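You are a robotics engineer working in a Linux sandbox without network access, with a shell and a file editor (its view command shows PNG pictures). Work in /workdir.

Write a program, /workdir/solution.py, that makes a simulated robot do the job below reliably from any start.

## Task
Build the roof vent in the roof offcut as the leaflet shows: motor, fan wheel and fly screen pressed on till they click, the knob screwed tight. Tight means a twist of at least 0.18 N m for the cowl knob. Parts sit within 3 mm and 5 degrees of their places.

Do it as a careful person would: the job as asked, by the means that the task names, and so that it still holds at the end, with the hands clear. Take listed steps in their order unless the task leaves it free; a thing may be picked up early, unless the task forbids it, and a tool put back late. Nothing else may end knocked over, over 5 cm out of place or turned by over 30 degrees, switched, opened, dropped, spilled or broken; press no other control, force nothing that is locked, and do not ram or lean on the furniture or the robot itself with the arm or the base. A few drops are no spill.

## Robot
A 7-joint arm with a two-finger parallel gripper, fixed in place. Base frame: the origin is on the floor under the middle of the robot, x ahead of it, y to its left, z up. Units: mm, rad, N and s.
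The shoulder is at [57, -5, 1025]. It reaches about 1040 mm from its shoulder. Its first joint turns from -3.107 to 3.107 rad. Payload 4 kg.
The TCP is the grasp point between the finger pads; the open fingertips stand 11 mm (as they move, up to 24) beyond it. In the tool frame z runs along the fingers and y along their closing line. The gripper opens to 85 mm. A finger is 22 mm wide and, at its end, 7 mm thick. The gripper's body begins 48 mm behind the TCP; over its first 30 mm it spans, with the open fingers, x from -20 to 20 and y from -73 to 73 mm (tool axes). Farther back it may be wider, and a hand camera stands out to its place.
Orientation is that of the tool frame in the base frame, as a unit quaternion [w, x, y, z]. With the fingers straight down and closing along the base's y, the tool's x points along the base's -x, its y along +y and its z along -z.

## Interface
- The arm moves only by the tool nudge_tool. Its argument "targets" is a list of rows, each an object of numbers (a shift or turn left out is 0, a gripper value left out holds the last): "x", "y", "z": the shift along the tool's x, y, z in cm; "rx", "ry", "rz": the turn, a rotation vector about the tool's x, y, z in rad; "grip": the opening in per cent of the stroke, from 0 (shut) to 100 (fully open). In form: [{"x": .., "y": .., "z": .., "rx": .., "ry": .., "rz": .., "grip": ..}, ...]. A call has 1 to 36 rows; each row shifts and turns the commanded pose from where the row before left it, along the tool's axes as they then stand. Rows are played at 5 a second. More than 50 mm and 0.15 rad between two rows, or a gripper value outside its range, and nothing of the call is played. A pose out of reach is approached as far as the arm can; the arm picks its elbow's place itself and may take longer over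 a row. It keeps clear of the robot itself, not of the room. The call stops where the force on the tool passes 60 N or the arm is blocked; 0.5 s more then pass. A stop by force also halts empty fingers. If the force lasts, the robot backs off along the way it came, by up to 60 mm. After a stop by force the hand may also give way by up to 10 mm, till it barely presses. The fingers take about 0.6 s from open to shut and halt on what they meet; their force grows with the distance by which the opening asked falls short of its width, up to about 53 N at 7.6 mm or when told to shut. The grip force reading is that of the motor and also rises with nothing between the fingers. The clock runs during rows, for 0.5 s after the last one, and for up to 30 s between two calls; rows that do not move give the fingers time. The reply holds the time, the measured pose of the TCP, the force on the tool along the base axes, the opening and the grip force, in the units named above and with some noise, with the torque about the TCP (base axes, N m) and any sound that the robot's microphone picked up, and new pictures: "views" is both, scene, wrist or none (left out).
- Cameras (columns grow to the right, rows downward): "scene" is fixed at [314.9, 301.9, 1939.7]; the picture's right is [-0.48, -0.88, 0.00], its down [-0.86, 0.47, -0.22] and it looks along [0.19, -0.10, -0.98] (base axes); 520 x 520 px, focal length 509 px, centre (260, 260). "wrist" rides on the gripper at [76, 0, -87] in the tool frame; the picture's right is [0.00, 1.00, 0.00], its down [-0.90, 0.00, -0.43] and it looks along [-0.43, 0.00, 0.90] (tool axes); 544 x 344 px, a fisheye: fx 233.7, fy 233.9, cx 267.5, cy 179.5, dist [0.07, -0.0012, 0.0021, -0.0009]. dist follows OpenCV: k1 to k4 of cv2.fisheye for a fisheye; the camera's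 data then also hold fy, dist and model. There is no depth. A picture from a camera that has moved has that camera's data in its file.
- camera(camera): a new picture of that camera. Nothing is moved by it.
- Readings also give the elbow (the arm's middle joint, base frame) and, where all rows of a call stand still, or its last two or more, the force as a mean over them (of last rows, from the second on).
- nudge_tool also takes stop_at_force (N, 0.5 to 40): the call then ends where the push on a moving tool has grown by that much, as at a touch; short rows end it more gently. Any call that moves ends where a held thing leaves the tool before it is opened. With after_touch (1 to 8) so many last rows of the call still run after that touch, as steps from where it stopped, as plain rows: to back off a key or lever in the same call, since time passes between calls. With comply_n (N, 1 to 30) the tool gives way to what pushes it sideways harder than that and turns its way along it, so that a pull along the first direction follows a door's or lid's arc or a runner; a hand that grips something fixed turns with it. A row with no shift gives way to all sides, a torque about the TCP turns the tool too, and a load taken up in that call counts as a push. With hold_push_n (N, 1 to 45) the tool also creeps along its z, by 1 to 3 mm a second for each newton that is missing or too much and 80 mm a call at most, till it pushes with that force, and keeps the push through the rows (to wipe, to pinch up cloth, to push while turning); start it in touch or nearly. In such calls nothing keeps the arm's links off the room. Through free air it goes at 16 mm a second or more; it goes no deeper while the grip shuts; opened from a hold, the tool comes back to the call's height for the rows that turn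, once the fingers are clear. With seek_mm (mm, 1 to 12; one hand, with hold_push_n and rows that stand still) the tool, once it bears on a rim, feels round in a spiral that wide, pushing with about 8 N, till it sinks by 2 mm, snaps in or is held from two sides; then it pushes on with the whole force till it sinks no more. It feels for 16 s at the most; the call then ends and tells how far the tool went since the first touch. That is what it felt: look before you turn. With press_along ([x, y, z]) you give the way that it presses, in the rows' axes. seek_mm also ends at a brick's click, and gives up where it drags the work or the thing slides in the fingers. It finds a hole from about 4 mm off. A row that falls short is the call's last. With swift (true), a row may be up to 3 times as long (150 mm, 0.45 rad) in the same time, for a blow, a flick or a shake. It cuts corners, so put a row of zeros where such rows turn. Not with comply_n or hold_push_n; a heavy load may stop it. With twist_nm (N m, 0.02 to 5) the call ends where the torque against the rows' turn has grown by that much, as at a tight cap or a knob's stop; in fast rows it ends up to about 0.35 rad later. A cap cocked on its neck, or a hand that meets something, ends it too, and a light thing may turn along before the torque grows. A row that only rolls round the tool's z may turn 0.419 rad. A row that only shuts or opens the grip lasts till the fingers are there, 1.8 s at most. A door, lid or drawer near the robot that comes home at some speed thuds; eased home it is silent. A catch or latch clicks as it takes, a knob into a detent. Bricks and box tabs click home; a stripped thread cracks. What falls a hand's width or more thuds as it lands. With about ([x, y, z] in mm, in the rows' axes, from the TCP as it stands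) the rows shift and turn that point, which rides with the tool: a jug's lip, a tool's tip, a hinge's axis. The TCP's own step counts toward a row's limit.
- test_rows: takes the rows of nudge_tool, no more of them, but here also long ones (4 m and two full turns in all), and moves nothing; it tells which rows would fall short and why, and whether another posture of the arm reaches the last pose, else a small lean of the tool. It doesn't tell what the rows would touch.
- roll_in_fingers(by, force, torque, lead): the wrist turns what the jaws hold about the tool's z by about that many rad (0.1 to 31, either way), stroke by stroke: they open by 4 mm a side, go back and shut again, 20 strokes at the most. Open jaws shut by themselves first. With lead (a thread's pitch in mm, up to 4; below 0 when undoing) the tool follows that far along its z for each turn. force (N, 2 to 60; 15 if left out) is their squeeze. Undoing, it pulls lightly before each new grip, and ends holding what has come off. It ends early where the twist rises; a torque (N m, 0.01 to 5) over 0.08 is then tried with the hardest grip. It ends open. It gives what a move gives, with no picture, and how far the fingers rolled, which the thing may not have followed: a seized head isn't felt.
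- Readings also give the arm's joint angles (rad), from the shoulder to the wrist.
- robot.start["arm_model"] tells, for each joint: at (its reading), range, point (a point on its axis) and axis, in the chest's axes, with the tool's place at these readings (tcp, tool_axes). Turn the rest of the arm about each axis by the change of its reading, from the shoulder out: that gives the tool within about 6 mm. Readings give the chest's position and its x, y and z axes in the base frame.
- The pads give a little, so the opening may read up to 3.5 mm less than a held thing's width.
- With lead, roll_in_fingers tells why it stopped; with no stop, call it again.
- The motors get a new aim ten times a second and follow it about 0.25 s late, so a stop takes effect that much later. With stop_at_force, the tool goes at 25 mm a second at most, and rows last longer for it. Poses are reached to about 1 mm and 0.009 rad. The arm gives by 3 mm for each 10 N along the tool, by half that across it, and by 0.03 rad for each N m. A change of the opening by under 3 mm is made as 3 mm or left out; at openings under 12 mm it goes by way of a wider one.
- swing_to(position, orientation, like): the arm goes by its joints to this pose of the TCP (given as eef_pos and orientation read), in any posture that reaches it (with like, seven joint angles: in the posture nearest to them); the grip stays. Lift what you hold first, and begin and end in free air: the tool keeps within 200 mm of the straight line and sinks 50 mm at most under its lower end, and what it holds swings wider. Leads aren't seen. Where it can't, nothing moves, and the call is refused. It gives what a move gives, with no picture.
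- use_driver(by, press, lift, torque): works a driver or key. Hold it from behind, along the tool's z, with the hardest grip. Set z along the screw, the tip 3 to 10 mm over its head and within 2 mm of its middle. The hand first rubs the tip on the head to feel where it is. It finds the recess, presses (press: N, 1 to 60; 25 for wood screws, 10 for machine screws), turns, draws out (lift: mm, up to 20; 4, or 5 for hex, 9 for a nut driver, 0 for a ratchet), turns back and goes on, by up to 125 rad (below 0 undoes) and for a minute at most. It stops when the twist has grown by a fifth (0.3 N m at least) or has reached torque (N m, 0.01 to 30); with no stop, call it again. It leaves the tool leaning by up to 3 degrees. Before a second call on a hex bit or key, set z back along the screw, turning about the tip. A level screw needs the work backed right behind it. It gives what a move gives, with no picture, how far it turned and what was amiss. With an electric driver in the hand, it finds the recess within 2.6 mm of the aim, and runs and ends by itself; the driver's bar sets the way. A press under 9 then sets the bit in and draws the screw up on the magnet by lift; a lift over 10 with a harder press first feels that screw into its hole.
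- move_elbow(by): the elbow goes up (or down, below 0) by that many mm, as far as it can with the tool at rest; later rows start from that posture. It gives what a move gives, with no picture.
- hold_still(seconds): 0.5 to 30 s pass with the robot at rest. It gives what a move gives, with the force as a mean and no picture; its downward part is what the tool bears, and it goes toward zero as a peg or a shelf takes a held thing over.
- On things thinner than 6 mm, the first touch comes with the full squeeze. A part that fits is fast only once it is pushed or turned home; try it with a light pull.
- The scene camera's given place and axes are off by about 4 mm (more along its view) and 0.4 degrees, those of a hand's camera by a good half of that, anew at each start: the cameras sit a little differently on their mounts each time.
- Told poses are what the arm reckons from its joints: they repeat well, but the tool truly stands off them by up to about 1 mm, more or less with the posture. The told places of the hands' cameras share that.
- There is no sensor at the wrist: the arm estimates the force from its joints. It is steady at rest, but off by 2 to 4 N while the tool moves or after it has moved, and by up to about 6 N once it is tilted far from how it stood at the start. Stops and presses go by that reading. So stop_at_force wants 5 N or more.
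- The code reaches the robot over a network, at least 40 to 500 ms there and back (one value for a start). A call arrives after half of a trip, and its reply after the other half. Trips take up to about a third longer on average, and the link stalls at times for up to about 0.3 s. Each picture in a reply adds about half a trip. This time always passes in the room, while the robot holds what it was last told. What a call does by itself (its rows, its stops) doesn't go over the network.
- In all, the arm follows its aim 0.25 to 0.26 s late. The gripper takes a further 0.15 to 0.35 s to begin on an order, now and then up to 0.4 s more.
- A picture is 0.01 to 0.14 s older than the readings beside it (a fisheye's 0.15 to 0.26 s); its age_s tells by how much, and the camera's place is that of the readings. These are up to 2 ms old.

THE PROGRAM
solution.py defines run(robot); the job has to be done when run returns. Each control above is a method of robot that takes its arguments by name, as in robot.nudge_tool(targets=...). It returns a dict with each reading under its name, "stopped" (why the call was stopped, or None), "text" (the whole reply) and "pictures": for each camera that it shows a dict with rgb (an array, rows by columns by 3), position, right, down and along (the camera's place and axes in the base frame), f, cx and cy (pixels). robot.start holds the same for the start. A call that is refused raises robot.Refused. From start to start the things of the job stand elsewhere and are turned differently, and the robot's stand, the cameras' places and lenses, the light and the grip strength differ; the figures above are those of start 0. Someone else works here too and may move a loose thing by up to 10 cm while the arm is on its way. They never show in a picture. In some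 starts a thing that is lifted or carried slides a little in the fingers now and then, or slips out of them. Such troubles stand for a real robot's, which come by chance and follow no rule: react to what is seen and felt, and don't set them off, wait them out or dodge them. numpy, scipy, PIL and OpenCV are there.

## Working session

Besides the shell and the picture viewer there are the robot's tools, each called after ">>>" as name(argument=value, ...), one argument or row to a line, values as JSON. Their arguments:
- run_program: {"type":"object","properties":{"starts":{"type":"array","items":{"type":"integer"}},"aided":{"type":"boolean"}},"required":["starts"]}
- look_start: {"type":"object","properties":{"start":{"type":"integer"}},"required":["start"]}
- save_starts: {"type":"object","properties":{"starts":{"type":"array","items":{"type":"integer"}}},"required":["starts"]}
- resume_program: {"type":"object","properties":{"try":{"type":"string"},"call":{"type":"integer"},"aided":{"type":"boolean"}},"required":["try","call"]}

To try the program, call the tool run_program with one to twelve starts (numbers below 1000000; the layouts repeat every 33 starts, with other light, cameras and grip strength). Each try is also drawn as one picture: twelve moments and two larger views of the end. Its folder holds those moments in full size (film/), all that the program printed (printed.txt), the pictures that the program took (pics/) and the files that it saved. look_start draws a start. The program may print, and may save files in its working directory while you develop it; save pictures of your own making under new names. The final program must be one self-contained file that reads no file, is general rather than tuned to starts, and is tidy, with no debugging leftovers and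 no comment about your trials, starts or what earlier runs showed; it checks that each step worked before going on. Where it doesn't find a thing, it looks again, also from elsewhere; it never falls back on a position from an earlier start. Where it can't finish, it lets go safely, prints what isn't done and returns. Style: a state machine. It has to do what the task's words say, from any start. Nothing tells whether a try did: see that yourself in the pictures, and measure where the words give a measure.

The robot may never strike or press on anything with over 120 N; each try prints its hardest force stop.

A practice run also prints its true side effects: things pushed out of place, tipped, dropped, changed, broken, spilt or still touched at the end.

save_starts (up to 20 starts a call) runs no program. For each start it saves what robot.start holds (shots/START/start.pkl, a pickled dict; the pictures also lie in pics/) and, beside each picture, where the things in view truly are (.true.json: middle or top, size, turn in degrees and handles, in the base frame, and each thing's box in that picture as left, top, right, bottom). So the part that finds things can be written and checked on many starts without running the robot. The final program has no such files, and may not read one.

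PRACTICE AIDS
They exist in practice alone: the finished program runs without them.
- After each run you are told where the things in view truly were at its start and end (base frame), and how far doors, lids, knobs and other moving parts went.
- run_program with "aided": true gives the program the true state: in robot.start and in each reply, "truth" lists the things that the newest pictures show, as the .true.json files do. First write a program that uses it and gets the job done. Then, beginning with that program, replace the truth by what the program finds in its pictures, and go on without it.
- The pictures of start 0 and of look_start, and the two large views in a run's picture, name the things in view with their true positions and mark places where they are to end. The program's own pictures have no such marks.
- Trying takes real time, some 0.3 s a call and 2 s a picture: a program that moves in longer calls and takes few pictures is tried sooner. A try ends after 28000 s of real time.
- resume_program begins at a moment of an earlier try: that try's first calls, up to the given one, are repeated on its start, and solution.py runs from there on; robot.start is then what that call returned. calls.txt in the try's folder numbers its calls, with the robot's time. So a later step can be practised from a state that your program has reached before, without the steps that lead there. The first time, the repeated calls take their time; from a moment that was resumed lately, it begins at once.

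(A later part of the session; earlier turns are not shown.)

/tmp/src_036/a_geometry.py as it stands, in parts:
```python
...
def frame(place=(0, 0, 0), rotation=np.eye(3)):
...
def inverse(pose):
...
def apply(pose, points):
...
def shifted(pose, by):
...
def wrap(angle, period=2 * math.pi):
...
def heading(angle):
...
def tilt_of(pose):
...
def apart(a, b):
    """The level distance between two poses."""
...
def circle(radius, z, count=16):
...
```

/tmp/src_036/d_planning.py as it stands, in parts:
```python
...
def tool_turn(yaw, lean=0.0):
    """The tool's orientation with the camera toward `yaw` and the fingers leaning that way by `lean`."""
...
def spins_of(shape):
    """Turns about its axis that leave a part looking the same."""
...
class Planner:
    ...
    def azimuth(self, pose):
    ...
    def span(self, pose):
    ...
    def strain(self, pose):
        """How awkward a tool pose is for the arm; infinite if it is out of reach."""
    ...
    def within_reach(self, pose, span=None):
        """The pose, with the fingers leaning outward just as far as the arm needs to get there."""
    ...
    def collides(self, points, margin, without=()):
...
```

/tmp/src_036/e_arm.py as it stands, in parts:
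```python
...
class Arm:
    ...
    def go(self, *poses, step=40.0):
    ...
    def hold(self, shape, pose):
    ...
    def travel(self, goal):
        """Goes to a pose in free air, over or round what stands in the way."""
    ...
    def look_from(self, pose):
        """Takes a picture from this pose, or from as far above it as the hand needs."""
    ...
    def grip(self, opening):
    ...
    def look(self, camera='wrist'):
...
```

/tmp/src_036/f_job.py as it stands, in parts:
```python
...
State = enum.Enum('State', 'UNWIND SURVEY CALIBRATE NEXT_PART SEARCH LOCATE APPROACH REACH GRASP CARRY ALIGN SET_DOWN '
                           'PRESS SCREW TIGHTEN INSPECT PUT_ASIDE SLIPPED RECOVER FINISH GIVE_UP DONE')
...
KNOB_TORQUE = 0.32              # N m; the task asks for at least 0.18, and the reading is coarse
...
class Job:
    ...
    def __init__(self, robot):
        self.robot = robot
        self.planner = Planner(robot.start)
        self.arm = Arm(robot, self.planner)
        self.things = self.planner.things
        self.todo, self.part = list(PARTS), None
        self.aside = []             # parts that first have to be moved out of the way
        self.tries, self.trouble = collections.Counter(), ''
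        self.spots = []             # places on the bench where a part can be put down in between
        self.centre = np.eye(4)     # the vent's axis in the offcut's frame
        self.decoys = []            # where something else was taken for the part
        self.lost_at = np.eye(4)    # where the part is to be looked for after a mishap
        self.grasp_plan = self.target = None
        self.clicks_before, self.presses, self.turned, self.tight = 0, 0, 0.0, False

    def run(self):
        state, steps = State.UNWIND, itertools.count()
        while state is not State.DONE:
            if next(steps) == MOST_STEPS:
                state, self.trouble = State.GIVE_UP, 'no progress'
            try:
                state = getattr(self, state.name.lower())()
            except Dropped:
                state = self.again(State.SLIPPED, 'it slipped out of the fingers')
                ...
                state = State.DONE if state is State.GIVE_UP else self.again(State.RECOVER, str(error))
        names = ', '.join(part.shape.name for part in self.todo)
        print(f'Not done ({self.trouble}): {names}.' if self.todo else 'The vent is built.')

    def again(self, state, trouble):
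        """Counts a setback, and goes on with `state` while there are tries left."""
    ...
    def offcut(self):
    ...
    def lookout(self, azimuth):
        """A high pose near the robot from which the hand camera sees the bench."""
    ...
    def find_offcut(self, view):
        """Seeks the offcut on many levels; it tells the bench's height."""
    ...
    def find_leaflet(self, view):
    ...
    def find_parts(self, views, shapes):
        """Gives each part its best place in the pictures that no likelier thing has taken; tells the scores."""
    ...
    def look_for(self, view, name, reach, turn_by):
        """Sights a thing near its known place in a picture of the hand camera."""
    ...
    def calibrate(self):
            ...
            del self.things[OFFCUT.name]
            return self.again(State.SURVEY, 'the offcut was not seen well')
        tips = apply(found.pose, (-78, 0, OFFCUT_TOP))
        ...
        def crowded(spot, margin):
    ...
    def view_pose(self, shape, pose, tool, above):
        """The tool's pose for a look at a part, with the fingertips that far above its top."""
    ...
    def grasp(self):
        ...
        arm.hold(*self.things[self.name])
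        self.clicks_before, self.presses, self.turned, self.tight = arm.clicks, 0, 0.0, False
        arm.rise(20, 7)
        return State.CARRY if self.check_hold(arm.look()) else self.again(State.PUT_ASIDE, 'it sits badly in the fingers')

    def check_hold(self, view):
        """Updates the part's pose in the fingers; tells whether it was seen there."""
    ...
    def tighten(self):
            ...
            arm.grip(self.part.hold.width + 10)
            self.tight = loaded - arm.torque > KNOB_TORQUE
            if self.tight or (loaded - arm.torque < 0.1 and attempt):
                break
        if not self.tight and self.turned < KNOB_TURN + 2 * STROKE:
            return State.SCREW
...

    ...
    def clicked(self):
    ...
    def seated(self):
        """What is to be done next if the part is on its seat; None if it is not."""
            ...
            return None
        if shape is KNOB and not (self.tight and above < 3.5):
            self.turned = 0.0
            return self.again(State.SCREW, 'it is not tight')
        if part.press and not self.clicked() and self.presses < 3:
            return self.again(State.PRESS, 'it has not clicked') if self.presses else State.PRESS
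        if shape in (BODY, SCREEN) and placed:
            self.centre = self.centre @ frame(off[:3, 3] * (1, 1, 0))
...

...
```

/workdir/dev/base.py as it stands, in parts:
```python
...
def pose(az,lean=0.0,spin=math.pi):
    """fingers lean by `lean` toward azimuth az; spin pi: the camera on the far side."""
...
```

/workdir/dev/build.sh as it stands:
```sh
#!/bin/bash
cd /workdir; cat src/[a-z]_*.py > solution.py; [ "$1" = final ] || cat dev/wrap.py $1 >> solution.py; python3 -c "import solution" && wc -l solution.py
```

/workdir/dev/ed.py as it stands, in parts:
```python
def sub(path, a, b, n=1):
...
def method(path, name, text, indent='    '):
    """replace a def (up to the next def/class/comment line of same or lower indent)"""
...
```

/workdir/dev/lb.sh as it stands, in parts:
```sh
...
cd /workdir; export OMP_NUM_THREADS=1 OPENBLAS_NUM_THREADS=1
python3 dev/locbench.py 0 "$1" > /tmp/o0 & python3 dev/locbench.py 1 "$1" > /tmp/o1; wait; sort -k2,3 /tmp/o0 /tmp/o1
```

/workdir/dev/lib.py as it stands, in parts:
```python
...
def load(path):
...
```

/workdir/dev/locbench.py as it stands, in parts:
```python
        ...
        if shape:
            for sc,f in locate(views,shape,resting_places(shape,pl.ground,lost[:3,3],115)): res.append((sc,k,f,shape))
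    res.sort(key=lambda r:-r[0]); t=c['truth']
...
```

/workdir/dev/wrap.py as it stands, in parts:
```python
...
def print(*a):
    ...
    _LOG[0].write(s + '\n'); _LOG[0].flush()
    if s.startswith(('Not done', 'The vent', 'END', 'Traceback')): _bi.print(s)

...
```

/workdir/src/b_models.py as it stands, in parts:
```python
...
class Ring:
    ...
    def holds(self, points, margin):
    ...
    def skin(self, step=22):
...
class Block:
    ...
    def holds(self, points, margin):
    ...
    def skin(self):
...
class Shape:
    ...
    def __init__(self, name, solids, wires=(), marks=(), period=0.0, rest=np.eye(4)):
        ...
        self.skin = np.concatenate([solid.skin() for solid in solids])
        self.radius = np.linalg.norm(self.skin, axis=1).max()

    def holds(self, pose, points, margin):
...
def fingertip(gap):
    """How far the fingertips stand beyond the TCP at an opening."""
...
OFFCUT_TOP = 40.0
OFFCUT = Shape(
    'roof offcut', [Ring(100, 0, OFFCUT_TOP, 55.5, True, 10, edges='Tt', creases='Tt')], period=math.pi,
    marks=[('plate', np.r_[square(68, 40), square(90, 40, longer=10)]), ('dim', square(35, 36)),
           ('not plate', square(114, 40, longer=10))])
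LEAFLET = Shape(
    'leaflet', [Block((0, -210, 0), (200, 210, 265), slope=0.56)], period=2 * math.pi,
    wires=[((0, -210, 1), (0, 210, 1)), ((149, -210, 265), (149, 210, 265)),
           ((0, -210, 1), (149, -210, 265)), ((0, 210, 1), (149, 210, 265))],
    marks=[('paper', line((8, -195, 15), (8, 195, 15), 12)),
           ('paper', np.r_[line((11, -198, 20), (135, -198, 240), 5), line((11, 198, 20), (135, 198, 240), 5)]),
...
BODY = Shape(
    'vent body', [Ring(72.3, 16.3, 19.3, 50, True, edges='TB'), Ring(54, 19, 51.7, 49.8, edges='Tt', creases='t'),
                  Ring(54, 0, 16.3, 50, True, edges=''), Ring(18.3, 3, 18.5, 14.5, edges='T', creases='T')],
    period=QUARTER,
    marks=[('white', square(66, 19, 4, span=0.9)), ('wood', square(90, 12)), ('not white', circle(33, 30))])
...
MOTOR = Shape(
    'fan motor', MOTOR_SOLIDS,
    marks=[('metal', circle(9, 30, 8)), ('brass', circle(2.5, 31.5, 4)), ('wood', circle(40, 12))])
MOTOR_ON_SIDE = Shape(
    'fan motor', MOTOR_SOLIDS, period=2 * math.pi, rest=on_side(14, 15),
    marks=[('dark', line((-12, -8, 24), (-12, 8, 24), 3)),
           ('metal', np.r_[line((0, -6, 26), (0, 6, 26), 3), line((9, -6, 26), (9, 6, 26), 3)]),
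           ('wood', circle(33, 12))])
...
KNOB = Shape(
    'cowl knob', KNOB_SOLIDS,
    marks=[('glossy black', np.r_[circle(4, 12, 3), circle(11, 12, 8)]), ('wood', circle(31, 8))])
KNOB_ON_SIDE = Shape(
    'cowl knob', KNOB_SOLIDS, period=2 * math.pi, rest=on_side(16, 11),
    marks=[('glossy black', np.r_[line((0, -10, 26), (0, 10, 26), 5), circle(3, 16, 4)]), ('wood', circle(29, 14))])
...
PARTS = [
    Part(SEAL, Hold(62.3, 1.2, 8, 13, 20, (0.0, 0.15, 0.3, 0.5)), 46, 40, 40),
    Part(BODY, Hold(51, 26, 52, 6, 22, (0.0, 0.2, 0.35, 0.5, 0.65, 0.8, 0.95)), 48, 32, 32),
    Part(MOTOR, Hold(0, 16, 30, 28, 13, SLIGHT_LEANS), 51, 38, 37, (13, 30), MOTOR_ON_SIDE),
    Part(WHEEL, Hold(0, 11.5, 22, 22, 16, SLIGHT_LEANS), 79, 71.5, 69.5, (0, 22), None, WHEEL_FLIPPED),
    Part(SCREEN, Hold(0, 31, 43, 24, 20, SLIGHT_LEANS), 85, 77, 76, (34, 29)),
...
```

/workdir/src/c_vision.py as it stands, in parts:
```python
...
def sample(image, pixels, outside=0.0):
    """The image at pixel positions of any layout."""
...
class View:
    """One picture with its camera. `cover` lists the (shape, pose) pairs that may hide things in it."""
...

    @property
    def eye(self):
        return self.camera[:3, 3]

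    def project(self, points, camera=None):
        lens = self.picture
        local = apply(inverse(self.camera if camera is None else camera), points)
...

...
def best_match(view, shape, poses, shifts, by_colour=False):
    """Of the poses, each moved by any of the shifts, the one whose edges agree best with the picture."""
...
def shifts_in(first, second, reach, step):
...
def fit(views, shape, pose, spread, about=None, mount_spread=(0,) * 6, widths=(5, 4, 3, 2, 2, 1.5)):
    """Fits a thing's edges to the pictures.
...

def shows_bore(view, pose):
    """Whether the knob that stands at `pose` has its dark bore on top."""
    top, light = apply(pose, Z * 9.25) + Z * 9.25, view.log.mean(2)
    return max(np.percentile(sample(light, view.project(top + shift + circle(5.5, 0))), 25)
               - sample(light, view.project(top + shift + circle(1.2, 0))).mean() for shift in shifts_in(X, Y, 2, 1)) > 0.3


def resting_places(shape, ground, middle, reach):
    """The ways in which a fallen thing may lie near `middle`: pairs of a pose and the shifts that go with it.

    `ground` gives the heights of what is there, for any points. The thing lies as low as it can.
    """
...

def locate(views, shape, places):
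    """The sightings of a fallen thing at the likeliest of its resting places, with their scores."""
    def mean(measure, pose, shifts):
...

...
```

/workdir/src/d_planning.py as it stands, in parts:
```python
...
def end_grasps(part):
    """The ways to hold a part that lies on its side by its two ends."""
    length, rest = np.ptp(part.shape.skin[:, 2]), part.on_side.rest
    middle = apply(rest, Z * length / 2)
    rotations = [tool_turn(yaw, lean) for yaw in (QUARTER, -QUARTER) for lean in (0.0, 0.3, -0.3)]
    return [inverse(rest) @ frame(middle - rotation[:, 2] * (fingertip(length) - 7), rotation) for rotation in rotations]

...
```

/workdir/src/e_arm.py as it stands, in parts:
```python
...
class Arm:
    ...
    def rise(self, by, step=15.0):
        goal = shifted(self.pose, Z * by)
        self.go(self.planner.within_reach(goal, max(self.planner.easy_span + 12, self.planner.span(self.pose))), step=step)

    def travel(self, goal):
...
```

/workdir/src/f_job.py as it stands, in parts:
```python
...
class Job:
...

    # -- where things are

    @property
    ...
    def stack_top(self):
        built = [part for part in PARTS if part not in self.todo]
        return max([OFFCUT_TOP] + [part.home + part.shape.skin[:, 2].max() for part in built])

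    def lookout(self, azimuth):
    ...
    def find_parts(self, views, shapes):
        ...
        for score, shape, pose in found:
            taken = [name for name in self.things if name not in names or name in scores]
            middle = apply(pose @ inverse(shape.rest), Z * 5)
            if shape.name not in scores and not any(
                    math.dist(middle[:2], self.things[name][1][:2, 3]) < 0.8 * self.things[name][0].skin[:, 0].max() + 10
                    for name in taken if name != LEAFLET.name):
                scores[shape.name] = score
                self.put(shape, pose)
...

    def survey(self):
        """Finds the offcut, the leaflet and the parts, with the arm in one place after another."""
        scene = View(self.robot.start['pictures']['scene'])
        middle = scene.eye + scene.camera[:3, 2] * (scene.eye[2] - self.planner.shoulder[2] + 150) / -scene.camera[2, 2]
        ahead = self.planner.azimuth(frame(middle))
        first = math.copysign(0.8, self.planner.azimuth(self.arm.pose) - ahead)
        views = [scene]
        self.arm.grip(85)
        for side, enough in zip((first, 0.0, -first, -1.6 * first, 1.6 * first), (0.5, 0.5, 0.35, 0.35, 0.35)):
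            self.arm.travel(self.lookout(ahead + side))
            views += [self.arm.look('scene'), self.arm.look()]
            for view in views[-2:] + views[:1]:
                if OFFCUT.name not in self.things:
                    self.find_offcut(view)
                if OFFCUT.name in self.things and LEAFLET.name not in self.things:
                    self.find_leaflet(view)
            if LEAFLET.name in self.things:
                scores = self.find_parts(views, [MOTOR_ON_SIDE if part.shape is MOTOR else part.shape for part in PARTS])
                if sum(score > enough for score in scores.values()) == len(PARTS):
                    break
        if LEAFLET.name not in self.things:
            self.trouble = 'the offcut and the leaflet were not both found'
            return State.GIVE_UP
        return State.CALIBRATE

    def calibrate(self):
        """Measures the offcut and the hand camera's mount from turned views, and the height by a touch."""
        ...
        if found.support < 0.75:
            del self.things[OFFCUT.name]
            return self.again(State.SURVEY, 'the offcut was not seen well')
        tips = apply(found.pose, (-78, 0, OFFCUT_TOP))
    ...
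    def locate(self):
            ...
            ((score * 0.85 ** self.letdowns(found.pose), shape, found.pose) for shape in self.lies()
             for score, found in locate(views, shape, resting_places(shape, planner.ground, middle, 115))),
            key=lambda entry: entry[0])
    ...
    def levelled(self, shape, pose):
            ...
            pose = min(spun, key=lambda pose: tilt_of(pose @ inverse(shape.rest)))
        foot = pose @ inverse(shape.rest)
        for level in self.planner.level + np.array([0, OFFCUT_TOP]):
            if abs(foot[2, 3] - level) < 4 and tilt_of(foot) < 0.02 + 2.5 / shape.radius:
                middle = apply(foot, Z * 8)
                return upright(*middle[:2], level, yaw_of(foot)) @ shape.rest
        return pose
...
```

```bash
cd /workdir; cat dev/audit.py; ls runs/035_start233 | grep -v '^[vs][0-9]' ; python3 - <<'E'
import glob,pickle,math,collections
import numpy as np
for r in sorted(glob.glob('runs/02[0-9]_*')+glob.glob('runs/03*')):
    last={}; ev=[]; 
    for f in sorted(glob.glob(r+'/v*.pkl')):
        d=pickle.load(open(f,'rb'))
        for k,t in d['truth'].items():
            c=np.array(t['centre'])
            if k in last and np.linalg.norm(c-last[k])>(3 if k in('roof offcut','leaflet') else 15) and (k!=d['part'] or (d['state'] in('approach','reach') and abs(c[2]-last[k][2])<2 and lastpart.get(k) not in ('grasp','carry','align'))) and not (lastpart.get(k) in ('grasp','carry','align','inspect')):
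                ev.append((k,f[-7:-4],d['state'],d['part'],int(np.linalg.norm(c-last[k]))))
            last[k]=c
            lastpart=globals().setdefault('lastpart',{})
            lastpart[k]=d['state'] if k==d['part'] else ''
    lastpart.clear()
    if ev: print(r[5:],ev[:4])
E
```

```text
import sys,glob,pickle,re,math,numpy as np
H={'square seal':894,'vent body':908,'fan motor':908,'fan wheel':930.5,'fly screen':962,'vent cowl':967,'cowl knob':997}
for r in sorted(x for p in sys.argv[1:] for x in glob.glob(f'/workdir/runs/{p}*')):
    last={}
    for f in sorted(glob.glob(r+'/v*.pkl')):
        for k,t in pickle.load(open(f,'rb'))['truth'].items(): last[k]=t
    log=open(r+'/log.txt').read(); s=r[-12:]
    clicks=''; part=''
    for l in log.splitlines():
        if l.startswith('== '): part=' '.join(l.split()[1:4:2])
        if 'heard' in l: clicks+=f" [{part}:{'/'.join(re.findall(r'heard: ([^\']*)',l))[:24]}]"
    if 'roof offcut' in last:
      o=last['roof offcut']
      for k,h in H.items():
        t=last.get(k)
        if not t: s+=f' {k}:?'; continue
        e=math.dist(t['centre'][:2],o['centre'][:2]); dz=t['centre'][2]-h; dy=abs((t['yaw']-o['yaw']+45)%90-45) if k in('square seal','vent body') else 0
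        if e>1.5 or abs(dz)>1 or dy>2 or t['tilt']>1: s+=f" {k.split()[1]}:e{e:.1f},dz{dz:.0f},y{dy:.0f},t{t['tilt']}"
    T=re.findall(r' T(-?[\d.]+) ',log.split('== tighten')[-1].split('== inspect')[0])
    print(s,clicks.replace('press ','').replace(':snap',''),'T',T[-3:-1], f'{float(T[-3])-float(T[-2]):.2f}' if len(T)>2 else '')
calls.txt
film
film.png
log.txt
pics
printed.txt
solution.py
022_start101 [('fabric swatch', '015', 'approach', 'vent body', 240), ('fabric swatch', '016', 'reach', 'vent body', 240)]
022_start102 [('fabric swatch', '016', 'reach', 'vent body', 240), ('van curtain', '016', 'reach', 'vent body', 380), ('fan motor', '023', 'reach', 'fan motor', 61), ('fabric swatch', '025', 'approach', 'fan motor', 240)]
022_start103 [('fabric swatch', '022', 'approach', 'fan motor', 720)]
022_start104 [('fan wheel', '008', 'approach', 'square seal', 94), ('fabric swatch', '015', 'approach', 'vent body', 240), ('fabric swatch', '054', 'approach', 'vent cowl', 480)]
022_start105 [('fabric swatch', '017', 'approach', 'vent body', 240), ('fabric swatch', '021', 'align', 'vent body', 240), ('fabric swatch', '055', 'approach', 'vent cowl', 240)]
022_start106 [('fabric swatch', '016', 'reach', 'vent body', 240), ('fabric swatch', '056', 'approach', 'vent cowl', 240)]
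022_start107 [('fabric swatch', '016', 'reach', 'vent body', 240), ('fabric swatch', '032', 'align', 'fan motor', 240)]
022_start108 [('vent body', '015', 'approach', 'vent body', 94), ('fabric swatch', '015', 'approach', 'vent body', 240), ('van curtain', '017', 'reach', 'vent body', 380), ('fabric swatch', '020', 'align', 'vent body', 240)]
022_start109 [('fabric swatch', '015', 'approach', 'vent body', 240), ('fabric swatch', '053', 'approach', 'vent cowl', 480)]
022_start110 [('fabric swatch', '016', 'reach', 'vent body', 240), ('fabric swatch', '037', 'align', 'fan motor', 240), ('fabric swatch', '053', 'approach', 'vent cowl', 240)]
022_start111 [('fabric swatch', '015', 'approach', 'vent body', 240), ('vent body', '016', 'reach', 'vent body', 91), ('fabric swatch', '016', 'reach', 'vent body', 240), ('fabric swatch', '017', 'approach', 'vent body', 240)]
024_start112 [('fabric swatch', '016', 'approach', 'vent body', 240), ('fan motor', '024', 'reach', 'fan motor', 48)]
024_start113 [('square seal', '019', 'locate', 'vent body', 39)]
024_start114 [('fabric swatch', '079', 'reach', 'fan motor', 240), ('fabric swatch', '104', 'approach', 'fan motor', 240), ('fabric swatch', '162', 'reach', 'vent cowl', 240), ('fabric swatch', '168', 'approach', 'vent cowl', 240)]
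024_start115 [('square seal', '009', 'reach', 'square seal', 76)]
024_start116 [('fan wheel', '008', 'approach', 'square seal', 64), ('fabric swatch', '015', 'approach', 'vent body', 240)]
024_start117 [('fabric swatch', '029', 'reach', 'vent body', 240), ('fabric swatch', '069', 'reach', 'fan motor', 240)]
024_start118 [('fabric swatch', '015', 'approach', 'vent body', 240), ('fabric swatch', '016', 'reach', 'vent body', 240)]
024_start119 [('fabric swatch', '082', 'approach', 'vent cowl', 480), ('fabric swatch', '090', 'approach', 'cowl knob', 240), ('van curtain', '099', 'locate', 'cowl knob', 380), ('fabric swatch', '099', 'locate', 'cowl knob', 720)]
024_start120 [('fabric swatch', '026', 'approach', 'vent body', 240), ('fabric swatch', '046', 'approach', 'fan motor', 240), ('fabric swatch', '058', 'approach', 'fan motor', 240), ('fabric swatch', '078', 'approach', 'fan motor', 240)]
024_start121 [('fabric swatch', '019', 'align', 'vent body', 240)]
024_start122 [('fabric swatch', '016', 'approach', 'vent body', 240), ('fabric swatch', '020', 'locate', 'vent body', 240), ('fabric swatch', '025', 'reach', 'vent body', 240), ('square seal', '028', 'locate', 'vent body', 179)]
024_start123 [('fabric swatch', '015', 'approach', 'vent body', 240), ('fabric swatch', '032', 'align', 'fan motor', 240), ('fabric swatch', '066', 'approach', 'vent cowl', 480), ('fabric swatch', '067', 'reach', 'vent cowl', 240)]
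025_start124 [('fabric swatch', '015', 'approach', 'vent body', 240), ('fabric swatch', '019', 'align', 'vent body', 240), ('fabric swatch', '074', 'approach', 'vent cowl', 240)]
025_start125 [('square seal', '019', 'locate', 'vent body', 15), ('fabric swatch', '026', 'carry', 'vent body', 240), ('fabric swatch', '034', 'approach', 'vent body', 240), ('fabric swatch', '035', 'reach', 'vent body', 240)]
025_start126 [('fabric swatch', '019', 'locate', 'vent body', 240)]
025_start127 [('fabric swatch', '023', 'approach', 'vent body', 240), ('fabric swatch', '024', 'reach', 'vent body', 240), ('fabric swatch', '118', 'approach', 'vent cowl', 480), ('fabric swatch', '120', 'reach', 'vent cowl', 240)]
025_start128 [('square seal', '009', 'reach', 'square seal', 59), ('fabric swatch', '034', 'approach', 'vent body', 240), ('fabric swatch', '035', 'reach', 'vent body', 240), ('fabric swatch', '043', 'reach', 'vent body', 240)]
025_start129 [('fabric swatch', '017', 'approach', 'vent body', 240), ('fabric swatch', '021', 'align', 'vent body', 240), ('fabric swatch', '034', 'locate', 'fan motor', 240), ('fabric swatch', '041', 'locate', 'fan motor', 240)]
025_start130 [('fabric swatch', '023', 'reach', 'vent body', 240), ('fabric swatch', '031', 'reach', 'vent body', 240)]
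025_start131 [('fan wheel', '008', 'approach', 'square seal', 73), ('fabric swatch', '016', 'reach', 'vent body', 240), ('fabric swatch', '019', 'align', 'vent body', 240), ('fabric swatch', '040', 'align', 'fan motor', 240)]
025_start132 [('fabric swatch', '019', 'align', 'vent body', 240), ('fabric swatch', '091', 'locate', 'cowl knob', 240), ('fabric swatch', '094', 'approach', 'cowl knob', 240), ('fabric swatch', '098', 'carry', 'cowl knob', 240)]
025_start134 [('fabric swatch', '015', 'approach', 'vent body', 240), ('fabric swatch', '016', 'reach', 'vent body', 240)]
025_start135 [('fabric swatch', '016', 'reach', 'vent body', 240), ('van curtain', '016', 'reach', 'vent body', 380)]
027_start136 [('fabric swatch', '026', 'approach', 'fan motor', 720), ('fabric swatch', '141', 'locate', 'cowl knob', 240), ('fabric swatch', '150', 'locate', 'cowl knob', 240), ('fabric swatch', '195', 'locate', 'cowl knob', 240)]
027_start137 [('fan motor', '028', 'locate', 'vent body', 65), ('fabric swatch', '124', 'approach', 'vent cowl', 480), ('fabric swatch', '125', 'reach', 'vent cowl', 240), ('cowl knob', '139', 'reach', 'cowl knob', 66)]
027_start138 [('fabric swatch', '028', 'locate', 'vent body', 240), ('fabric swatch', '030', 'locate', 'vent body', 240), ('fabric swatch', '033', 'reach', 'vent body', 240), ('fabric swatch', '036', 'align', 'vent body', 240)]
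027_start139 [('fabric swatch', '025', 'reach', 'vent body', 240), ('fabric swatch', '073', 'approach', 'vent cowl', 240)]
027_start140 [('fabric swatch', '016', 'reach', 'vent body', 240)]
027_start141 [('fabric swatch', '022', 'approach', 'vent body', 240), ('fabric swatch', '023', 'reach', 'vent body', 240), ('fabric swatch', '034', 'locate', 'vent body', 240), ('fabric swatch', '114', 'approach', 'vent cowl', 480)]
027_start142 [('fabric swatch', '015', 'approach', 'vent body', 240), ('vent body', '016', 'reach', 'vent body', 68), ('fabric swatch', '052', 'align', 'fan motor', 240), ('fabric swatch', '148', 'approach', 'vent cowl', 240)]
027_start143 [('fabric swatch', '023', 'reach', 'vent body', 240), ('fabric swatch', '047', 'align', 'fan motor', 240), ('fabric swatch', '066', 'approach', 'vent cowl', 240)]
027_start144 [('fabric swatch', '022', 'approach', 'vent body', 240), ('fabric swatch', '023', 'reach', 'vent body', 240), ('fabric swatch', '026', 'align', 'vent body', 240), ('fabric swatch', '052', 'locate', 'fan motor', 240)]
027_start145 [('fabric swatch', '016', 'approach', 'vent body', 240), ('fabric swatch', '071', 'reach', 'vent cowl', 480)]
027_start146 [('square seal', '009', 'reach', 'square seal', 89), ('fabric swatch', '037', 'reach', 'vent body', 240)]
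027_start166 [('fabric swatch', '015', 'approach', 'vent body', 240), ('fabric swatch', '016', 'reach', 'vent body', 240), ('fabric swatch', '101', 'approach', 'fan motor', 240), ('fabric swatch', '102', 'reach', 'fan motor', 480)]
028_start199 [('fabric swatch', '015', 'approach', 'vent body', 240), ('fabric swatch', '016', 'reach', 'vent body', 240), ('fly screen', '049', 'reach', 'fly screen', 93), ('fabric swatch', '062', 'approach', 'vent cowl', 240)]
028_start200 [('fabric swatch', '015', 'approach', 'vent body', 240), ('fabric swatch', '016', 'reach', 'vent body', 240), ('fan motor', '023', 'reach', 'fan motor', 67)]
028_start201 [('fabric swatch', '016', 'reach', 'vent body', 240), ('van curtain', '016', 'reach', 'vent body', 380), ('fabric swatch', '066', 'approach', 'vent cowl', 720), ('fabric swatch', '067', 'reach', 'vent cowl', 240)]
028_start202 [('fabric swatch', '015', 'approach', 'vent body', 240), ('fabric swatch', '022', 'approach', 'fan motor', 720)]
028_start203 [('fabric swatch', '021', 'approach', 'vent body', 240), ('fabric swatch', '071', 'approach', 'vent cowl', 480)]
028_start205 [('fabric swatch', '016', 'reach', 'vent body', 240)]
028_start206 [('fabric swatch', '016', 'reach', 'vent body', 240), ('fabric swatch', '032', 'align', 'fan motor', 240)]
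028_start207 [('fan wheel', '008', 'approach', 'square seal', 92), ('fabric swatch', '015', 'approach', 'vent body', 240), ('fabric swatch', '016', 'reach', 'vent body', 240), ('fabric swatch', '019', 'align', 'vent body', 240)]
028_start208 [('fabric swatch', '015', 'approach', 'vent body', 240), ('fabric swatch', '064', 'reach', 'vent cowl', 720)]
028_start209 [('fabric swatch', '018', 'reach', 'vent body', 240), ('fabric swatch', '039', 'align', 'fan motor', 240)]
028_start210 [('fabric swatch', '016', 'reach', 'vent body', 240), ('fabric swatch', '019', 'align', 'vent body', 240), ('fabric swatch', '064', 'approach', 'cowl knob', 240), ('fabric swatch', '065', 'reach', 'cowl knob', 240)]
034_start204 [('fabric swatch', '069', 'approach', 'vent cowl', 480)]
034_start211 [('fabric swatch', '015', 'approach', 'vent body', 240), ('fabric swatch', '065', 'reach', 'vent cowl', 480)]
034_start212 [('vent body', '015', 'approach', 'vent body', 52), ('fabric swatch', '068', 'approach', 'vent cowl', 720)]
034_start213 [('fabric swatch', '055', 'align', 'fan motor', 240), ('fabric swatch', '084', 'approach', 'vent cowl', 480), ('vent cowl', '085', 'reach', 'vent cowl', 53), ('fabric swatch', '087', 'locate', 'vent cowl', 240)]
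034_start214 [('fabric swatch', '018', 'reach', 'vent body', 240), ('fabric swatch', '021', 'align', 'vent body', 240), ('fabric swatch', '058', 'approach', 'vent cowl', 240)]
034_start215 [('square seal', '009', 'reach', 'square seal', 71)]
034_start216 [('fabric swatch', '016', 'reach', 'vent body', 240), ('fabric swatch', '037', 'align', 'fan motor', 240), ('fabric swatch', '056', 'approach', 'vent cowl', 240)]
034_start217 [('fabric swatch', '015', 'approach', 'vent body', 240), ('fabric swatch', '016', 'reach', 'vent body', 240), ('fabric swatch', '051', 'approach', 'vent cowl', 480)]
034_start218 [('fabric swatch', '015', 'approach', 'vent body', 240), ('fabric swatch', '051', 'approach', 'vent cowl', 480), ('fabric swatch', '058', 'approach', 'cowl knob', 240)]
034_start219 [('fabric swatch', '015', 'approach', 'vent body', 240), ('fabric swatch', '032', 'align', 'fan motor', 240), ('fabric swatch', '051', 'approach', 'vent cowl', 240), ('fabric swatch', '053', 'reach', 'vent cowl', 240)]
034_start220 [('fabric swatch', '019', 'align', 'vent body', 240), ('fabric swatch', '051', 'approach', 'vent cowl', 480)]
034_start221 [('vent body', '015', 'approach', 'vent body', 55), ('fabric swatch', '015', 'approach', 'vent body', 240), ('fabric swatch', '042', 'align', 'fan motor', 240), ('fabric swatch', '055', 'reach', 'fly screen', 480)]
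035_start222 [('vent body', '015', 'approach', 'vent body', 50), ('fabric swatch', '015', 'approach', 'vent body', 240), ('fabric swatch', '056', 'approach', 'vent cowl', 480)]
035_start223 [('square seal', '009', 'reach', 'square seal', 70), ('fabric swatch', '031', 'align', 'vent body', 240), ('fabric swatch', '069', 'approach', 'vent cowl', 240)]
035_start224 [('fabric swatch', '058', 'approach', 'vent cowl', 480)]
035_start225 [('fabric swatch', '064', 'approach', 'vent cowl', 480)]
035_start226 [('vent body', '015', 'approach', 'vent body', 79), ('fabric swatch', '015', 'approach', 'vent body', 240), ('fabric swatch', '024', 'align', 'vent body', 240), ('fabric swatch', '056', 'approach', 'vent cowl', 480)]
035_start227 [('fabric swatch', '016', 'reach', 'vent body', 240), ('fabric swatch', '051', 'approach', 'vent cowl', 240)]
035_start228 [('square seal', '009', 'reach', 'square seal', 86), ('fabric swatch', '021', 'approach', 'vent body', 240), ('fabric swatch', '025', 'align', 'vent body', 240), ('fabric swatch', '058', 'approach', 'vent cowl', 480)]
035_start229 [('fabric swatch', '015', 'approach', 'vent body', 240), ('fabric swatch', '057', 'reach', 'vent cowl', 720)]
035_start230 [('fabric swatch', '016', 'reach', 'vent body', 240), ('fabric swatch', '019', 'align', 'vent body', 240)]
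035_start231 [('fan motor', '008', 'approach', 'square seal', 50), ('fabric swatch', '016', 'reach', 'vent body', 240), ('fabric swatch', '036', 'align', 'fan motor', 240), ('fabric swatch', '056', 'approach', 'vent cowl', 480)]
035_start232 [('fabric swatch', '019', 'approach', 'vent body', 240), ('fabric swatch', '020', 'reach', 'vent body', 240), ('fabric swatch', '073', 'approach', 'vent cowl', 240)]
035_start233 [('fabric swatch', '015', 'approach', 'vent body', 240), ('vent body', '016', 'reach', 'vent body', 64), ('fabric swatch', '016', 'reach', 'vent body', 240), ('fabric swatch', '017', 'approach', 'vent body', 240)]
036_start235 [('fabric swatch', '022', 'approach', 'vent body', 240), ('fabric swatch', '030', 'approach', 'fan motor', 720), ('fabric swatch', '128', 'locate', 'cowl knob', 480), ('fabric swatch', '131', 'approach', 'cowl knob', 240)]
036_start236 [('fan motor', '012', 'locate', 'square seal', 27), ('fabric swatch', '023', 'approach', 'vent body', 240), ('fabric swatch', '057', 'reach', 'fan motor', 240), ('fabric swatch', '059', 'locate', 'fan motor', 240)]
036_start237 [('vent body', '036', 'approach', 'vent body', 80), ('fabric swatch', '042', 'reach', 'vent body', 240), ('fabric swatch', '082', 'approach', 'vent cowl', 240)]
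036_start238 [('fabric swatch', '026', 'approach', 'vent body', 240), ('fabric swatch', '027', 'reach', 'vent body', 240), ('fabric swatch', '067', 'approach', 'vent cowl', 240), ('fabric swatch', '069', 'reach', 'vent cowl', 240)]
036_start239 [('fabric swatch', '016', 'reach', 'vent body', 240)]
036_start240 [('fabric swatch', '023', 'approach', 'vent body', 240), ('fabric swatch', '024', 'reach', 'vent body', 240), ('fabric swatch', '027', 'align', 'vent body', 240), ('fabric swatch', '046', 'align', 'fan motor', 240)]
036_start241 [('square seal', '016', 'reach', 'square seal', 53), ('fabric swatch', '028', 'approach', 'vent body', 240), ('fabric swatch', '097', 'approach', 'vent cowl', 480)]
036_start242 [('fabric swatch', '016', 'reach', 'vent body', 240), ('fabric swatch', '019', 'locate', 'vent body', 240), ('fabric swatch', '024', 'reach', 'vent body', 240), ('fabric swatch', '029', 'reach', 'vent body', 240)]
036_start243 [('fabric swatch', '016', 'reach', 'vent body', 240), ('fabric swatch', '019', 'align', 'vent body', 240), ('fabric swatch', '078', 'locate', 'fan motor', 240), ('van curtain', '118', 'locate', 'fan motor', 380)]
036_start244 [('vent body', '026', 'approach', 'vent body', 60)]
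036_start245 [('fabric swatch', '156', 'approach', 'vent cowl', 480), ('fabric swatch', '157', 'reach', 'vent cowl', 240), ('fabric swatch', '163', 'approach', 'vent cowl', 240)]
```

```bash
cd /workdir; awk 'length>120{print FILENAME":"FNR": "$0}' src/*.py; python3 -m pyflakes --version 2>&1 | head -1; python3 -m pycodestyle --version 2>&1 | head -1
```

```text
src/c_vision.py:250:     sightings = [fit([view], shape, best_match(view, shape, group, shifts, by_colour=True), spread, widths=(3, 2, 2, 1.5))
src/c_vision.py:284:                - sample(light, view.project(top + shift + circle(1.2, 0))).mean() for shift in shifts_in(X, Y, 2, 1)) > 0.3
src/d_planning.py:18:     tips = point + heading(yaw) * (hold.high - hold.low) / 2 * math.tan(lean) + Z * (hold.low + 11 * abs(math.sin(lean)))
src/d_planning.py:37:         grasps.append(inverse(rest) @ frame(Z * rest[2, 3] - rotation[:, 2] * (fingertip(part.hold.width) - beyond), rotation))
src/d_planning.py:57:     return [inverse(rest) @ frame(middle - rotation[:, 2] * (fingertip(length) - 7), rotation) for rotation in rotations]
src/d_planning.py:162:                     or self.collides(rest, margin, without) or self.collides(fingers + Z * margin / 3, margin / 3, without))
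src/d_planning.py:246:                 spins = sorted(spins_of(shape), key=lambda spin: min(self.strain(pose @ spin @ grasp) for grasp in grasps))
src/d_planning.py:247:                 ways = [([spin @ grasp for grasp in grasps], [target @ inverse(spin) for target in targets]) for spin in spins]
src/e_arm.py:79:         self.go(self.planner.within_reach(goal, max(self.planner.easy_span + 12, self.planner.span(self.pose))), step=step)
src/f_job.py:127:                     math.dist(middle[:2], self.things[name][1][:2, 3]) < 0.8 * self.things[name][0].skin[:, 0].max() + 10
src/f_job.py:157:         view.cover = cover + [(self.part.shape, pose)] + [self.things[part.shape.name] for part in PARTS if part not in self.todo]
src/f_job.py:159:         found = fit([view], OFFCUT, best_match(view, OFFCUT, [self.offcut], shifts), (1, 1, 1, 0, 0, 0.006), widths=(3, 2, 1.5))
src/f_job.py:199:                 scores = self.find_parts(views, [MOTOR_ON_SIDE if part.shape is MOTOR else part.shape for part in PARTS])
src/f_job.py:277:         twists = sorted(sorted(np.arange(-2, 3) * 1.2, key=lambda twist: abs(wrap(twist - best)))[:3], reverse=arm.twist() > 0)
src/f_job.py:296:         if shape is BODY and PARTS[0] not in self.todo:     # it may have knocked the seal, which is then looked at again
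src/f_job.py:321:         return sorted((spot for spot in self.spots if math.dist(spot, self.offcut[:2, 3]) > 100 and not crowded(spot, 12)),
src/f_job.py:358:         return OFFCUT.holds(self.offcut, [np.r_[pose[:2, 3], self.planner.level + 20]], 0)[0] or apart(pose, self.offcut) < 80
src/f_job.py:372:         view = self.arm.look_from(self.view_pose(shape, pose, frame(foot[:3, 3], tool_turn(self.planner.azimuth(pose))), 55))
src/f_job.py:375:         found = self.look_for(view, self.name, 16, 0.05 if tilt_of(foot) > 0.02 else 0.5 if shape is KNOB_ON_SIDE else None)
src/f_job.py:439:         return State.CARRY if self.check_hold(arm.look()) else self.again(State.PUT_ASIDE, 'it sits badly in the fingers')
src/f_job.py:516:                 return self.again(State.ALIGN if self.setbacks % 3 < 2 else State.PUT_ASIDE, 'it did not go onto its seat')
src/f_job.py:595:         return (found.support > 0.45 or self.clicked()) and self.seated() or self.again(State.LOCATE, 'it is not in its place')
python3.13: No module named pyflakes
python3.13: No module named pycodestyle
```

```bash
cd /workdir; python3 - <<'E'
exec(open('dev/ed.py').read())
sub(V,"""    sightings = [fit([view], shape, best_match(view, shape, group, shifts, by_colour=True), spread, widths=(3, 2, 2, 1.5))
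                 for group in np.array_split(poses, 1 + len(poses) // 20)]
""","""    groups = np.array_split(poses, 1 + len(poses) // 20)
    matches = [best_match(view, shape, group, shifts, by_colour=True) for group in groups]
    sightings = [fit([view], shape, match, spread, widths=(3, 2, 2, 1.5)) for match in matches]
""")
method(V,'shows_bore','''
def shows_bore(view, pose):
    """Whether the knob that stands at `pose` has its dark bore on top."""
    top, light = apply(pose, Z * 9.25) + Z * 9.25, view.log.mean(2)

    def darker_inside(middle):
        around, inside = (sample(light, view.project(middle + circle(radius, 0))) for radius in (5.5, 1.2))
        return np.percentile(around, 25) - inside.mean()

    return max(map(darker_inside, top + shifts_in(X, Y, 2, 1))) > 0.3
''',indent='')
sub(V,"def locate(views, shape, places):","def sight_fallen(views, shape, places):")
sub(J,"for score, found in locate(views,","for score, found in sight_fallen(views,")
sub('dev/locbench.py',"in locate(views","in sight_fallen(views")
sub(P,"""    tips = point + heading(yaw) * (hold.high - hold.low) / 2 * math.tan(lean) + Z * (hold.low + 11 * abs(math.sin(lean)))
""","""    beyond = (hold.high - hold.low) / 2 * math.tan(lean)
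    tips = point + heading(yaw) * beyond + Z * (hold.low + 11 * abs(math.sin(lean)))
""")
sub(P,"""        grasps.append(inverse(rest) @ frame(Z * rest[2, 3] - rotation[:, 2] * (fingertip(part.hold.width) - beyond), rotation))
""","""        place = Z * rest[2, 3] - rotation[:, 2] * (fingertip(part.hold.width) - beyond)
        grasps.append(inverse(rest) @ frame(place, rotation))
""")
sub(P,"""    middle = apply(rest, Z * length / 2)
""","""    middle, back = apply(rest, Z * length / 2), fingertip(length) - 7
""")
sub(P,"frame(middle - rotation[:, 2] * (fingertip(length) - 7), rotation)","frame(middle - rotation[:, 2] * back, rotation)")
sub(P,"""                    or self.collides(rest, margin, without) or self.collides(fingers""","""                    or self.collides(rest, margin, without)
                    or self.collides(fingers""")
sub(P,"""                spins = sorted(spins_of(shape), key=lambda spin: min(self.strain(pose @ spin @ grasp) for grasp in grasps))
                ways = [([spin @ grasp for grasp in grasps], [target @ inverse(spin) for target in targets]) for spin in spins]
""","""                ways = [([spin @ grasp for grasp in grasps], [target @ inverse(spin) for target in targets])
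                        for spin in spins_of(shape)]
                ways.sort(key=lambda way: min(self.strain(pose @ grasp) for grasp in way[0]))
""")
sub(A,"""        goal = shifted(self.pose, Z * by)
        self.go(self.planner.within_reach(goal, max(self.planner.easy_span + 12, self.planner.span(self.pose))), step=step)
""","""        span = max(self.planner.easy_span + 12, self.planner.span(self.pose))
        self.go(self.planner.within_reach(shifted(self.pose, Z * by), span), step=step)
""")
sub(J,"""            taken = [name for name in self.things if name not in names or name in scores]
            middle = apply(pose @ inverse(shape.rest), Z * 5)
            if shape.name not in scores and not any(
                    math.dist(middle[:2], self.things[name][1][:2, 3]) < 0.8 * self.things[name][0].skin[:, 0].max() + 10
                    for name in taken if name != LEAFLET.name):
""","""            foot = pose @ inverse(shape.rest)
            taken = any(apart(foot, place) < 0.8 * other.skin[:, 0].max() + 10 for other, place in self.things.values()
                        if other is not LEAFLET and (other.name not in names or other.name in scores))
            if shape.name not in scores and not taken:
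""")
sub(J,"""        view.cover = cover + [(self.part.shape, pose)] + [self.things[part.shape.name] for part in PARTS if part not in self.todo]
        shifts = np.array(list(itertools.product(np.arange(-3.0, 3.1), repeat=3)))
        found = fit([view], OFFCUT, best_match(view, OFFCUT, [self.offcut], shifts), (1, 1, 1, 0, 0, 0.006), widths=(3, 2, 1.5))
""","""        view.cover = cover + [(self.part.shape, pose)] + [self.things[part.shape.name] for part in self.built]
        shifts = np.array(list(itertools.product(np.arange(-3.0, 3.1), repeat=3)))
        match = best_match(view, OFFCUT, [self.offcut], shifts)
        found = fit([view], OFFCUT, match, (1, 1, 1, 0, 0, 0.006), widths=(3, 2, 1.5))
""")
sub(J,"""        built = [part for part in PARTS if part not in self.todo]
        return max([OFFCUT_TOP] + [part.home + part.shape.skin[:, 2].max() for part in built])
""","""        return max([OFFCUT_TOP] + [part.home + part.shape.height for part in self.built])
""")
sub(J,"""    # -- where things are
""","""    @property
    def built(self):
        return [part for part in PARTS if part not in self.todo]

    # -- where things are
""")
sub(M,"""        self.radius = np.linalg.norm(self.skin, axis=1).max()
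""","""        self.radius, self.height = np.linalg.norm(self.skin, axis=1).max(), self.skin[:, 2].max()
""")
s=open(J).read().replace("shape.skin[:, 2].max()","shape.height"); open(J,'w').write(s)
s=open(P).read().replace("np.ptp(part.shape.skin[:, 2])","part.shape.height"); open(P,'w').write(s)
method(J,'survey','''
    def survey(self):
        """Finds the offcut, the leaflet and the parts, with the arm in one place after another."""
        scene = View(self.robot.start['pictures']['scene'])
        along = scene.camera[:3, 2]
        middle = scene.eye + along * (scene.eye[2] - self.planner.shoulder[2] + 150) / -along[2]
        ahead = self.planner.azimuth(frame(middle)) + wrap(0.23 * self.setbacks, 0.6)
        first = math.copysign(0.8, self.planner.azimuth(self.arm.pose) - ahead)
        views, shapes = [scene], [MOTOR_ON_SIDE if part.shape is MOTOR else part.shape for part in PARTS]
        self.arm.grip(85)
        for side, enough in zip((first, 0.0, -first, -1.6 * first, 1.6 * first), (0.5, 0.5, 0.35, 0.35, 0.35)):
            self.arm.travel(self.lookout(ahead + side))
            views += [self.arm.look('scene'), self.arm.look()]
            for view in views[-2:] + views[:1]:
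                if OFFCUT.name not in self.things:
                    self.find_offcut(view)
                if OFFCUT.name in self.things and LEAFLET.name not in self.things:
                    self.find_leaflet(view)
            if LEAFLET.name in self.things:
                if sum(score > enough for score in self.find_parts(views, shapes).values()) == len(PARTS):
                    break
        if OFFCUT.name in self.things and LEAFLET.name in self.things:
            return State.CALIBRATE
        self.things.clear()
        return self.again(State.SURVEY, 'the offcut and the leaflet were not both found')
''')
sub(J,"""            del self.things[OFFCUT.name]
""","""            self.things.clear()
""")
sub(J,"""        twists = sorted(sorted(np.arange(-2, 3) * 1.2, key=lambda twist: abs(wrap(twist - best)))[:3], reverse=arm.twist() > 0)
        views = [arm.look_from(frame((*middle[:2], height), tool_turn(azimuth + twist))) for twist in twists]
""","""        twists = sorted(np.arange(-2, 3) * 1.2, key=lambda twist: abs(wrap(twist - best)))[:3]
        views = [arm.look_from(frame((*middle[:2], height), tool_turn(azimuth + twist)))
                 for twist in sorted(twists, reverse=arm.twist() > 0)]
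""")
sub(J,"if shape is BODY and PARTS[0] not in self.todo:     # it may have knocked the seal, which is then looked at again","if shape is BODY and self.built:    # it may have knocked the seal, which is then looked at again")
sub(J,"""        return sorted((spot for spot in self.spots if math.dist(spot, self.offcut[:2, 3]) > 100 and not crowded(spot, 12)),
                      key=lambda spot: math.dist(spot, near[:2, 3]) + 150 * crowded(spot, 35))
""","""        free = [spot for spot in self.spots if math.dist(spot, self.offcut[:2, 3]) > 100 and not crowded(spot, 12)]
        return sorted(free, key=lambda spot: math.dist(spot, near[:2, 3]) + 150 * crowded(spot, 35))
""")
sub(J,"""        return OFFCUT.holds(self.offcut, [np.r_[pose[:2, 3], self.planner.level + 20]], 0)[0] or apart(pose, self.offcut) < 80
""","""        below = np.r_[pose[:2, 3], self.planner.level + OFFCUT_TOP / 2]
        return OFFCUT.holds(self.offcut, [below], 0)[0] or apart(pose, self.offcut) < 80
""")
sub(J,"""        view = self.arm.look_from(self.view_pose(shape, pose, frame(foot[:3, 3], tool_turn(self.planner.azimuth(pose))), 55))
""","""        over = frame(foot[:3, 3], tool_turn(self.planner.azimuth(pose)))
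        view = self.arm.look_from(self.view_pose(shape, pose, over, 55))
""")
sub(J,"""        found = self.look_for(view, self.name, 16, 0.05 if tilt_of(foot) > 0.02 else 0.5 if shape is KNOB_ON_SIDE else None)
""","""        turn_by = 0.05 if tilt_of(foot) > 0.02 else 0.5 if shape is KNOB_ON_SIDE else None
        found = self.look_for(view, self.name, 16, turn_by)
""")
sub(J,"""        return State.CARRY if self.check_hold(arm.look()) else self.again(State.PUT_ASIDE, 'it sits badly in the fingers')
""","""        if not self.check_hold(arm.look()):
            return self.again(State.PUT_ASIDE, 'it sits badly in the fingers')
        return State.CARRY
""")
sub(J,"""                return self.again(State.ALIGN if self.setbacks % 3 < 2 else State.PUT_ASIDE, 'it did not go onto its seat')
""","""                remedy = State.ALIGN if self.setbacks % 3 < 2 else State.PUT_ASIDE
                return self.again(remedy, 'it did not go onto its seat')
""")
sub(J,"""        return (found.support > 0.45 or self.clicked()) and self.seated() or self.again(State.LOCATE, 'it is not in its place')
""","""        if (found.support > 0.45 or self.clicked()) and (state := self.seated()):
            return state
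        return self.again(State.LOCATE, 'it is not in its place')
""")
E
python3 - <<'E'
exec(open('/workdir/dev/lib.py').read())
print([(p.shape.name,p.shape.height,np.ptp(p.shape.skin[:,2])) for p in PARTS])
E
awk 'length>120{print FILENAME":"FNR": "$0}' src/*.py; grep -n 'skin\[:, 2\].max' src/*.py; dev/build.sh final
```

```text
[('square seal', np.float64(7.5), np.float64(7.2)), ('vent body', np.float64(51.7), np.float64(51.7)), ('fan motor', np.float64(42.0), np.float64(42.0)), ('fan wheel', np.float64(22.0), np.float64(22.0)), ('fly screen', np.float64(72.0), np.float64(72.0)), ('vent cowl', np.float64(41.0), np.float64(41.0)), ('cowl knob', np.float64(18.5), np.float64(18.5))]
src/b_models.py:88:        self.radius, self.height = np.linalg.norm(self.skin, axis=1).max(), self.skin[:, 2].max()
1778 solution.py
```

```bash
cd /workdir; python3 - <<'E'
exec(open('dev/ed.py').read())
sub(J,"return self.again(State.SURVEY, 'the offcut was not seen well')","return self.again(State.UNWIND, 'the offcut was not seen well')")
E
dev/build.sh final; head -5 runs/035_start233/calls.txt; grep -c . runs/035_start233/calls.txt; grep -i 'snap\|heard' runs/035_start233/calls.txt | head -3; cat runs/035_start233/printed.txt; ls runs/035_start233/pics | head -5; ls runs/035_start233/film
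```

```text
1778 solution.py
1 1.4 s nudge_tool
2 8.6 s swing_to
3 9.4 s nudge_tool
4 11.4 s nudge_tool
5 11.5 s camera
334
The vent is built.
END t 579.3 calls 334 pictures 71
000_scene.json
000_scene.png
000_wrist.json
000_wrist.png
006_scene.json
00_0s.png
01_32s.png
02_58s.png
03_81s.png
04_107s.png
05_144s.png
06_197s.png
07_249s.png
08_310s.png
09_381s.png
10_473s.png
11_579s.png
```

```bash
cd /workdir; grep -n 'tight\b' src/f_job.py; python3 - <<'E'
exec(open('dev/ed.py').read())
sub(J,"""        self.clicks_before, self.presses, self.turned, self.tight = 0, 0, 0.0, False
""","""        self.clicks_before = self.presses = 0
        self.turned = self.knob_torque = 0.0
        self.unheard = []           # parts that sit in their places, but were not heard to click
""")
sub(J,"""        self.clicks_before, self.presses, self.turned, self.tight = arm.clicks, 0, 0.0, False
""","""        self.clicks_before, self.presses, self.turned, self.knob_torque = arm.clicks, 0, 0.0, 0.0
""")
sub(J,"""        names = ', '.join(part.shape.name for part in self.todo)
        print(f'Not done ({self.trouble}): {names}.' if self.todo else 'The vent is built.')
""","""        self.report()

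    def report(self):
        if self.todo:
            print(f'Not done ({self.trouble}):', ', '.join(part.shape.name for part in self.todo))
        else:
            print(f'The vent is built; the knob took a twist of {self.knob_torque:.2f} N m.')
        if self.unheard:
            print('Not heard to click, so perhaps not pressed home:', ', '.join(self.unheard))
""")
sub(J,"""            self.tight = loaded - arm.torque > KNOB_TORQUE
            if self.tight or (loaded - arm.torque < 0.1 and attempt):
                break
        if not self.tight and self.turned""","""            self.knob_torque = loaded - arm.torque
            if self.knob_torque > KNOB_TORQUE or (self.knob_torque < 0.1 and attempt):
                break
        if self.knob_torque <= KNOB_TORQUE and self.turned""")
sub(J,"if shape is KNOB and not (self.tight and above < 3.5):","if shape is KNOB and not (self.knob_torque > KNOB_TORQUE and above < 3.5):")
sub(J,"""        if part.press and not self.clicked() and self.presses < 3:
            return self.again(State.PRESS, 'it has not clicked') if self.presses else State.PRESS
""","""        if part.press and not self.clicked():
            if self.presses < 3:
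                return self.again(State.PRESS, 'it has not clicked') if self.presses else State.PRESS
            self.unheard.append(self.name)
""")
sub('dev/wrap.py',"('Not done', 'The vent',","('Not ', 'The vent',")
E
dev/build.sh final; grep -n 'tight\b' src/f_job.py
```

```text
29:        self.clicks_before, self.presses, self.turned, self.tight = 0, 0, 0.0, False
444:        self.clicks_before, self.presses, self.turned, self.tight = arm.clicks, 0, 0.0, False
585:            self.tight = loaded - arm.torque > KNOB_TORQUE
586:            if self.tight or (loaded - arm.torque < 0.1 and attempt):
588:        if not self.tight and self.turned < KNOB_TURN + 2 * STROKE:
623:        if shape is KNOB and not (self.tight and above < 3.5):
625:            return self.again(State.SCREW, 'it is not tight')
1789 solution.py
634:            return self.again(State.SCREW, 'it is not tight')
```

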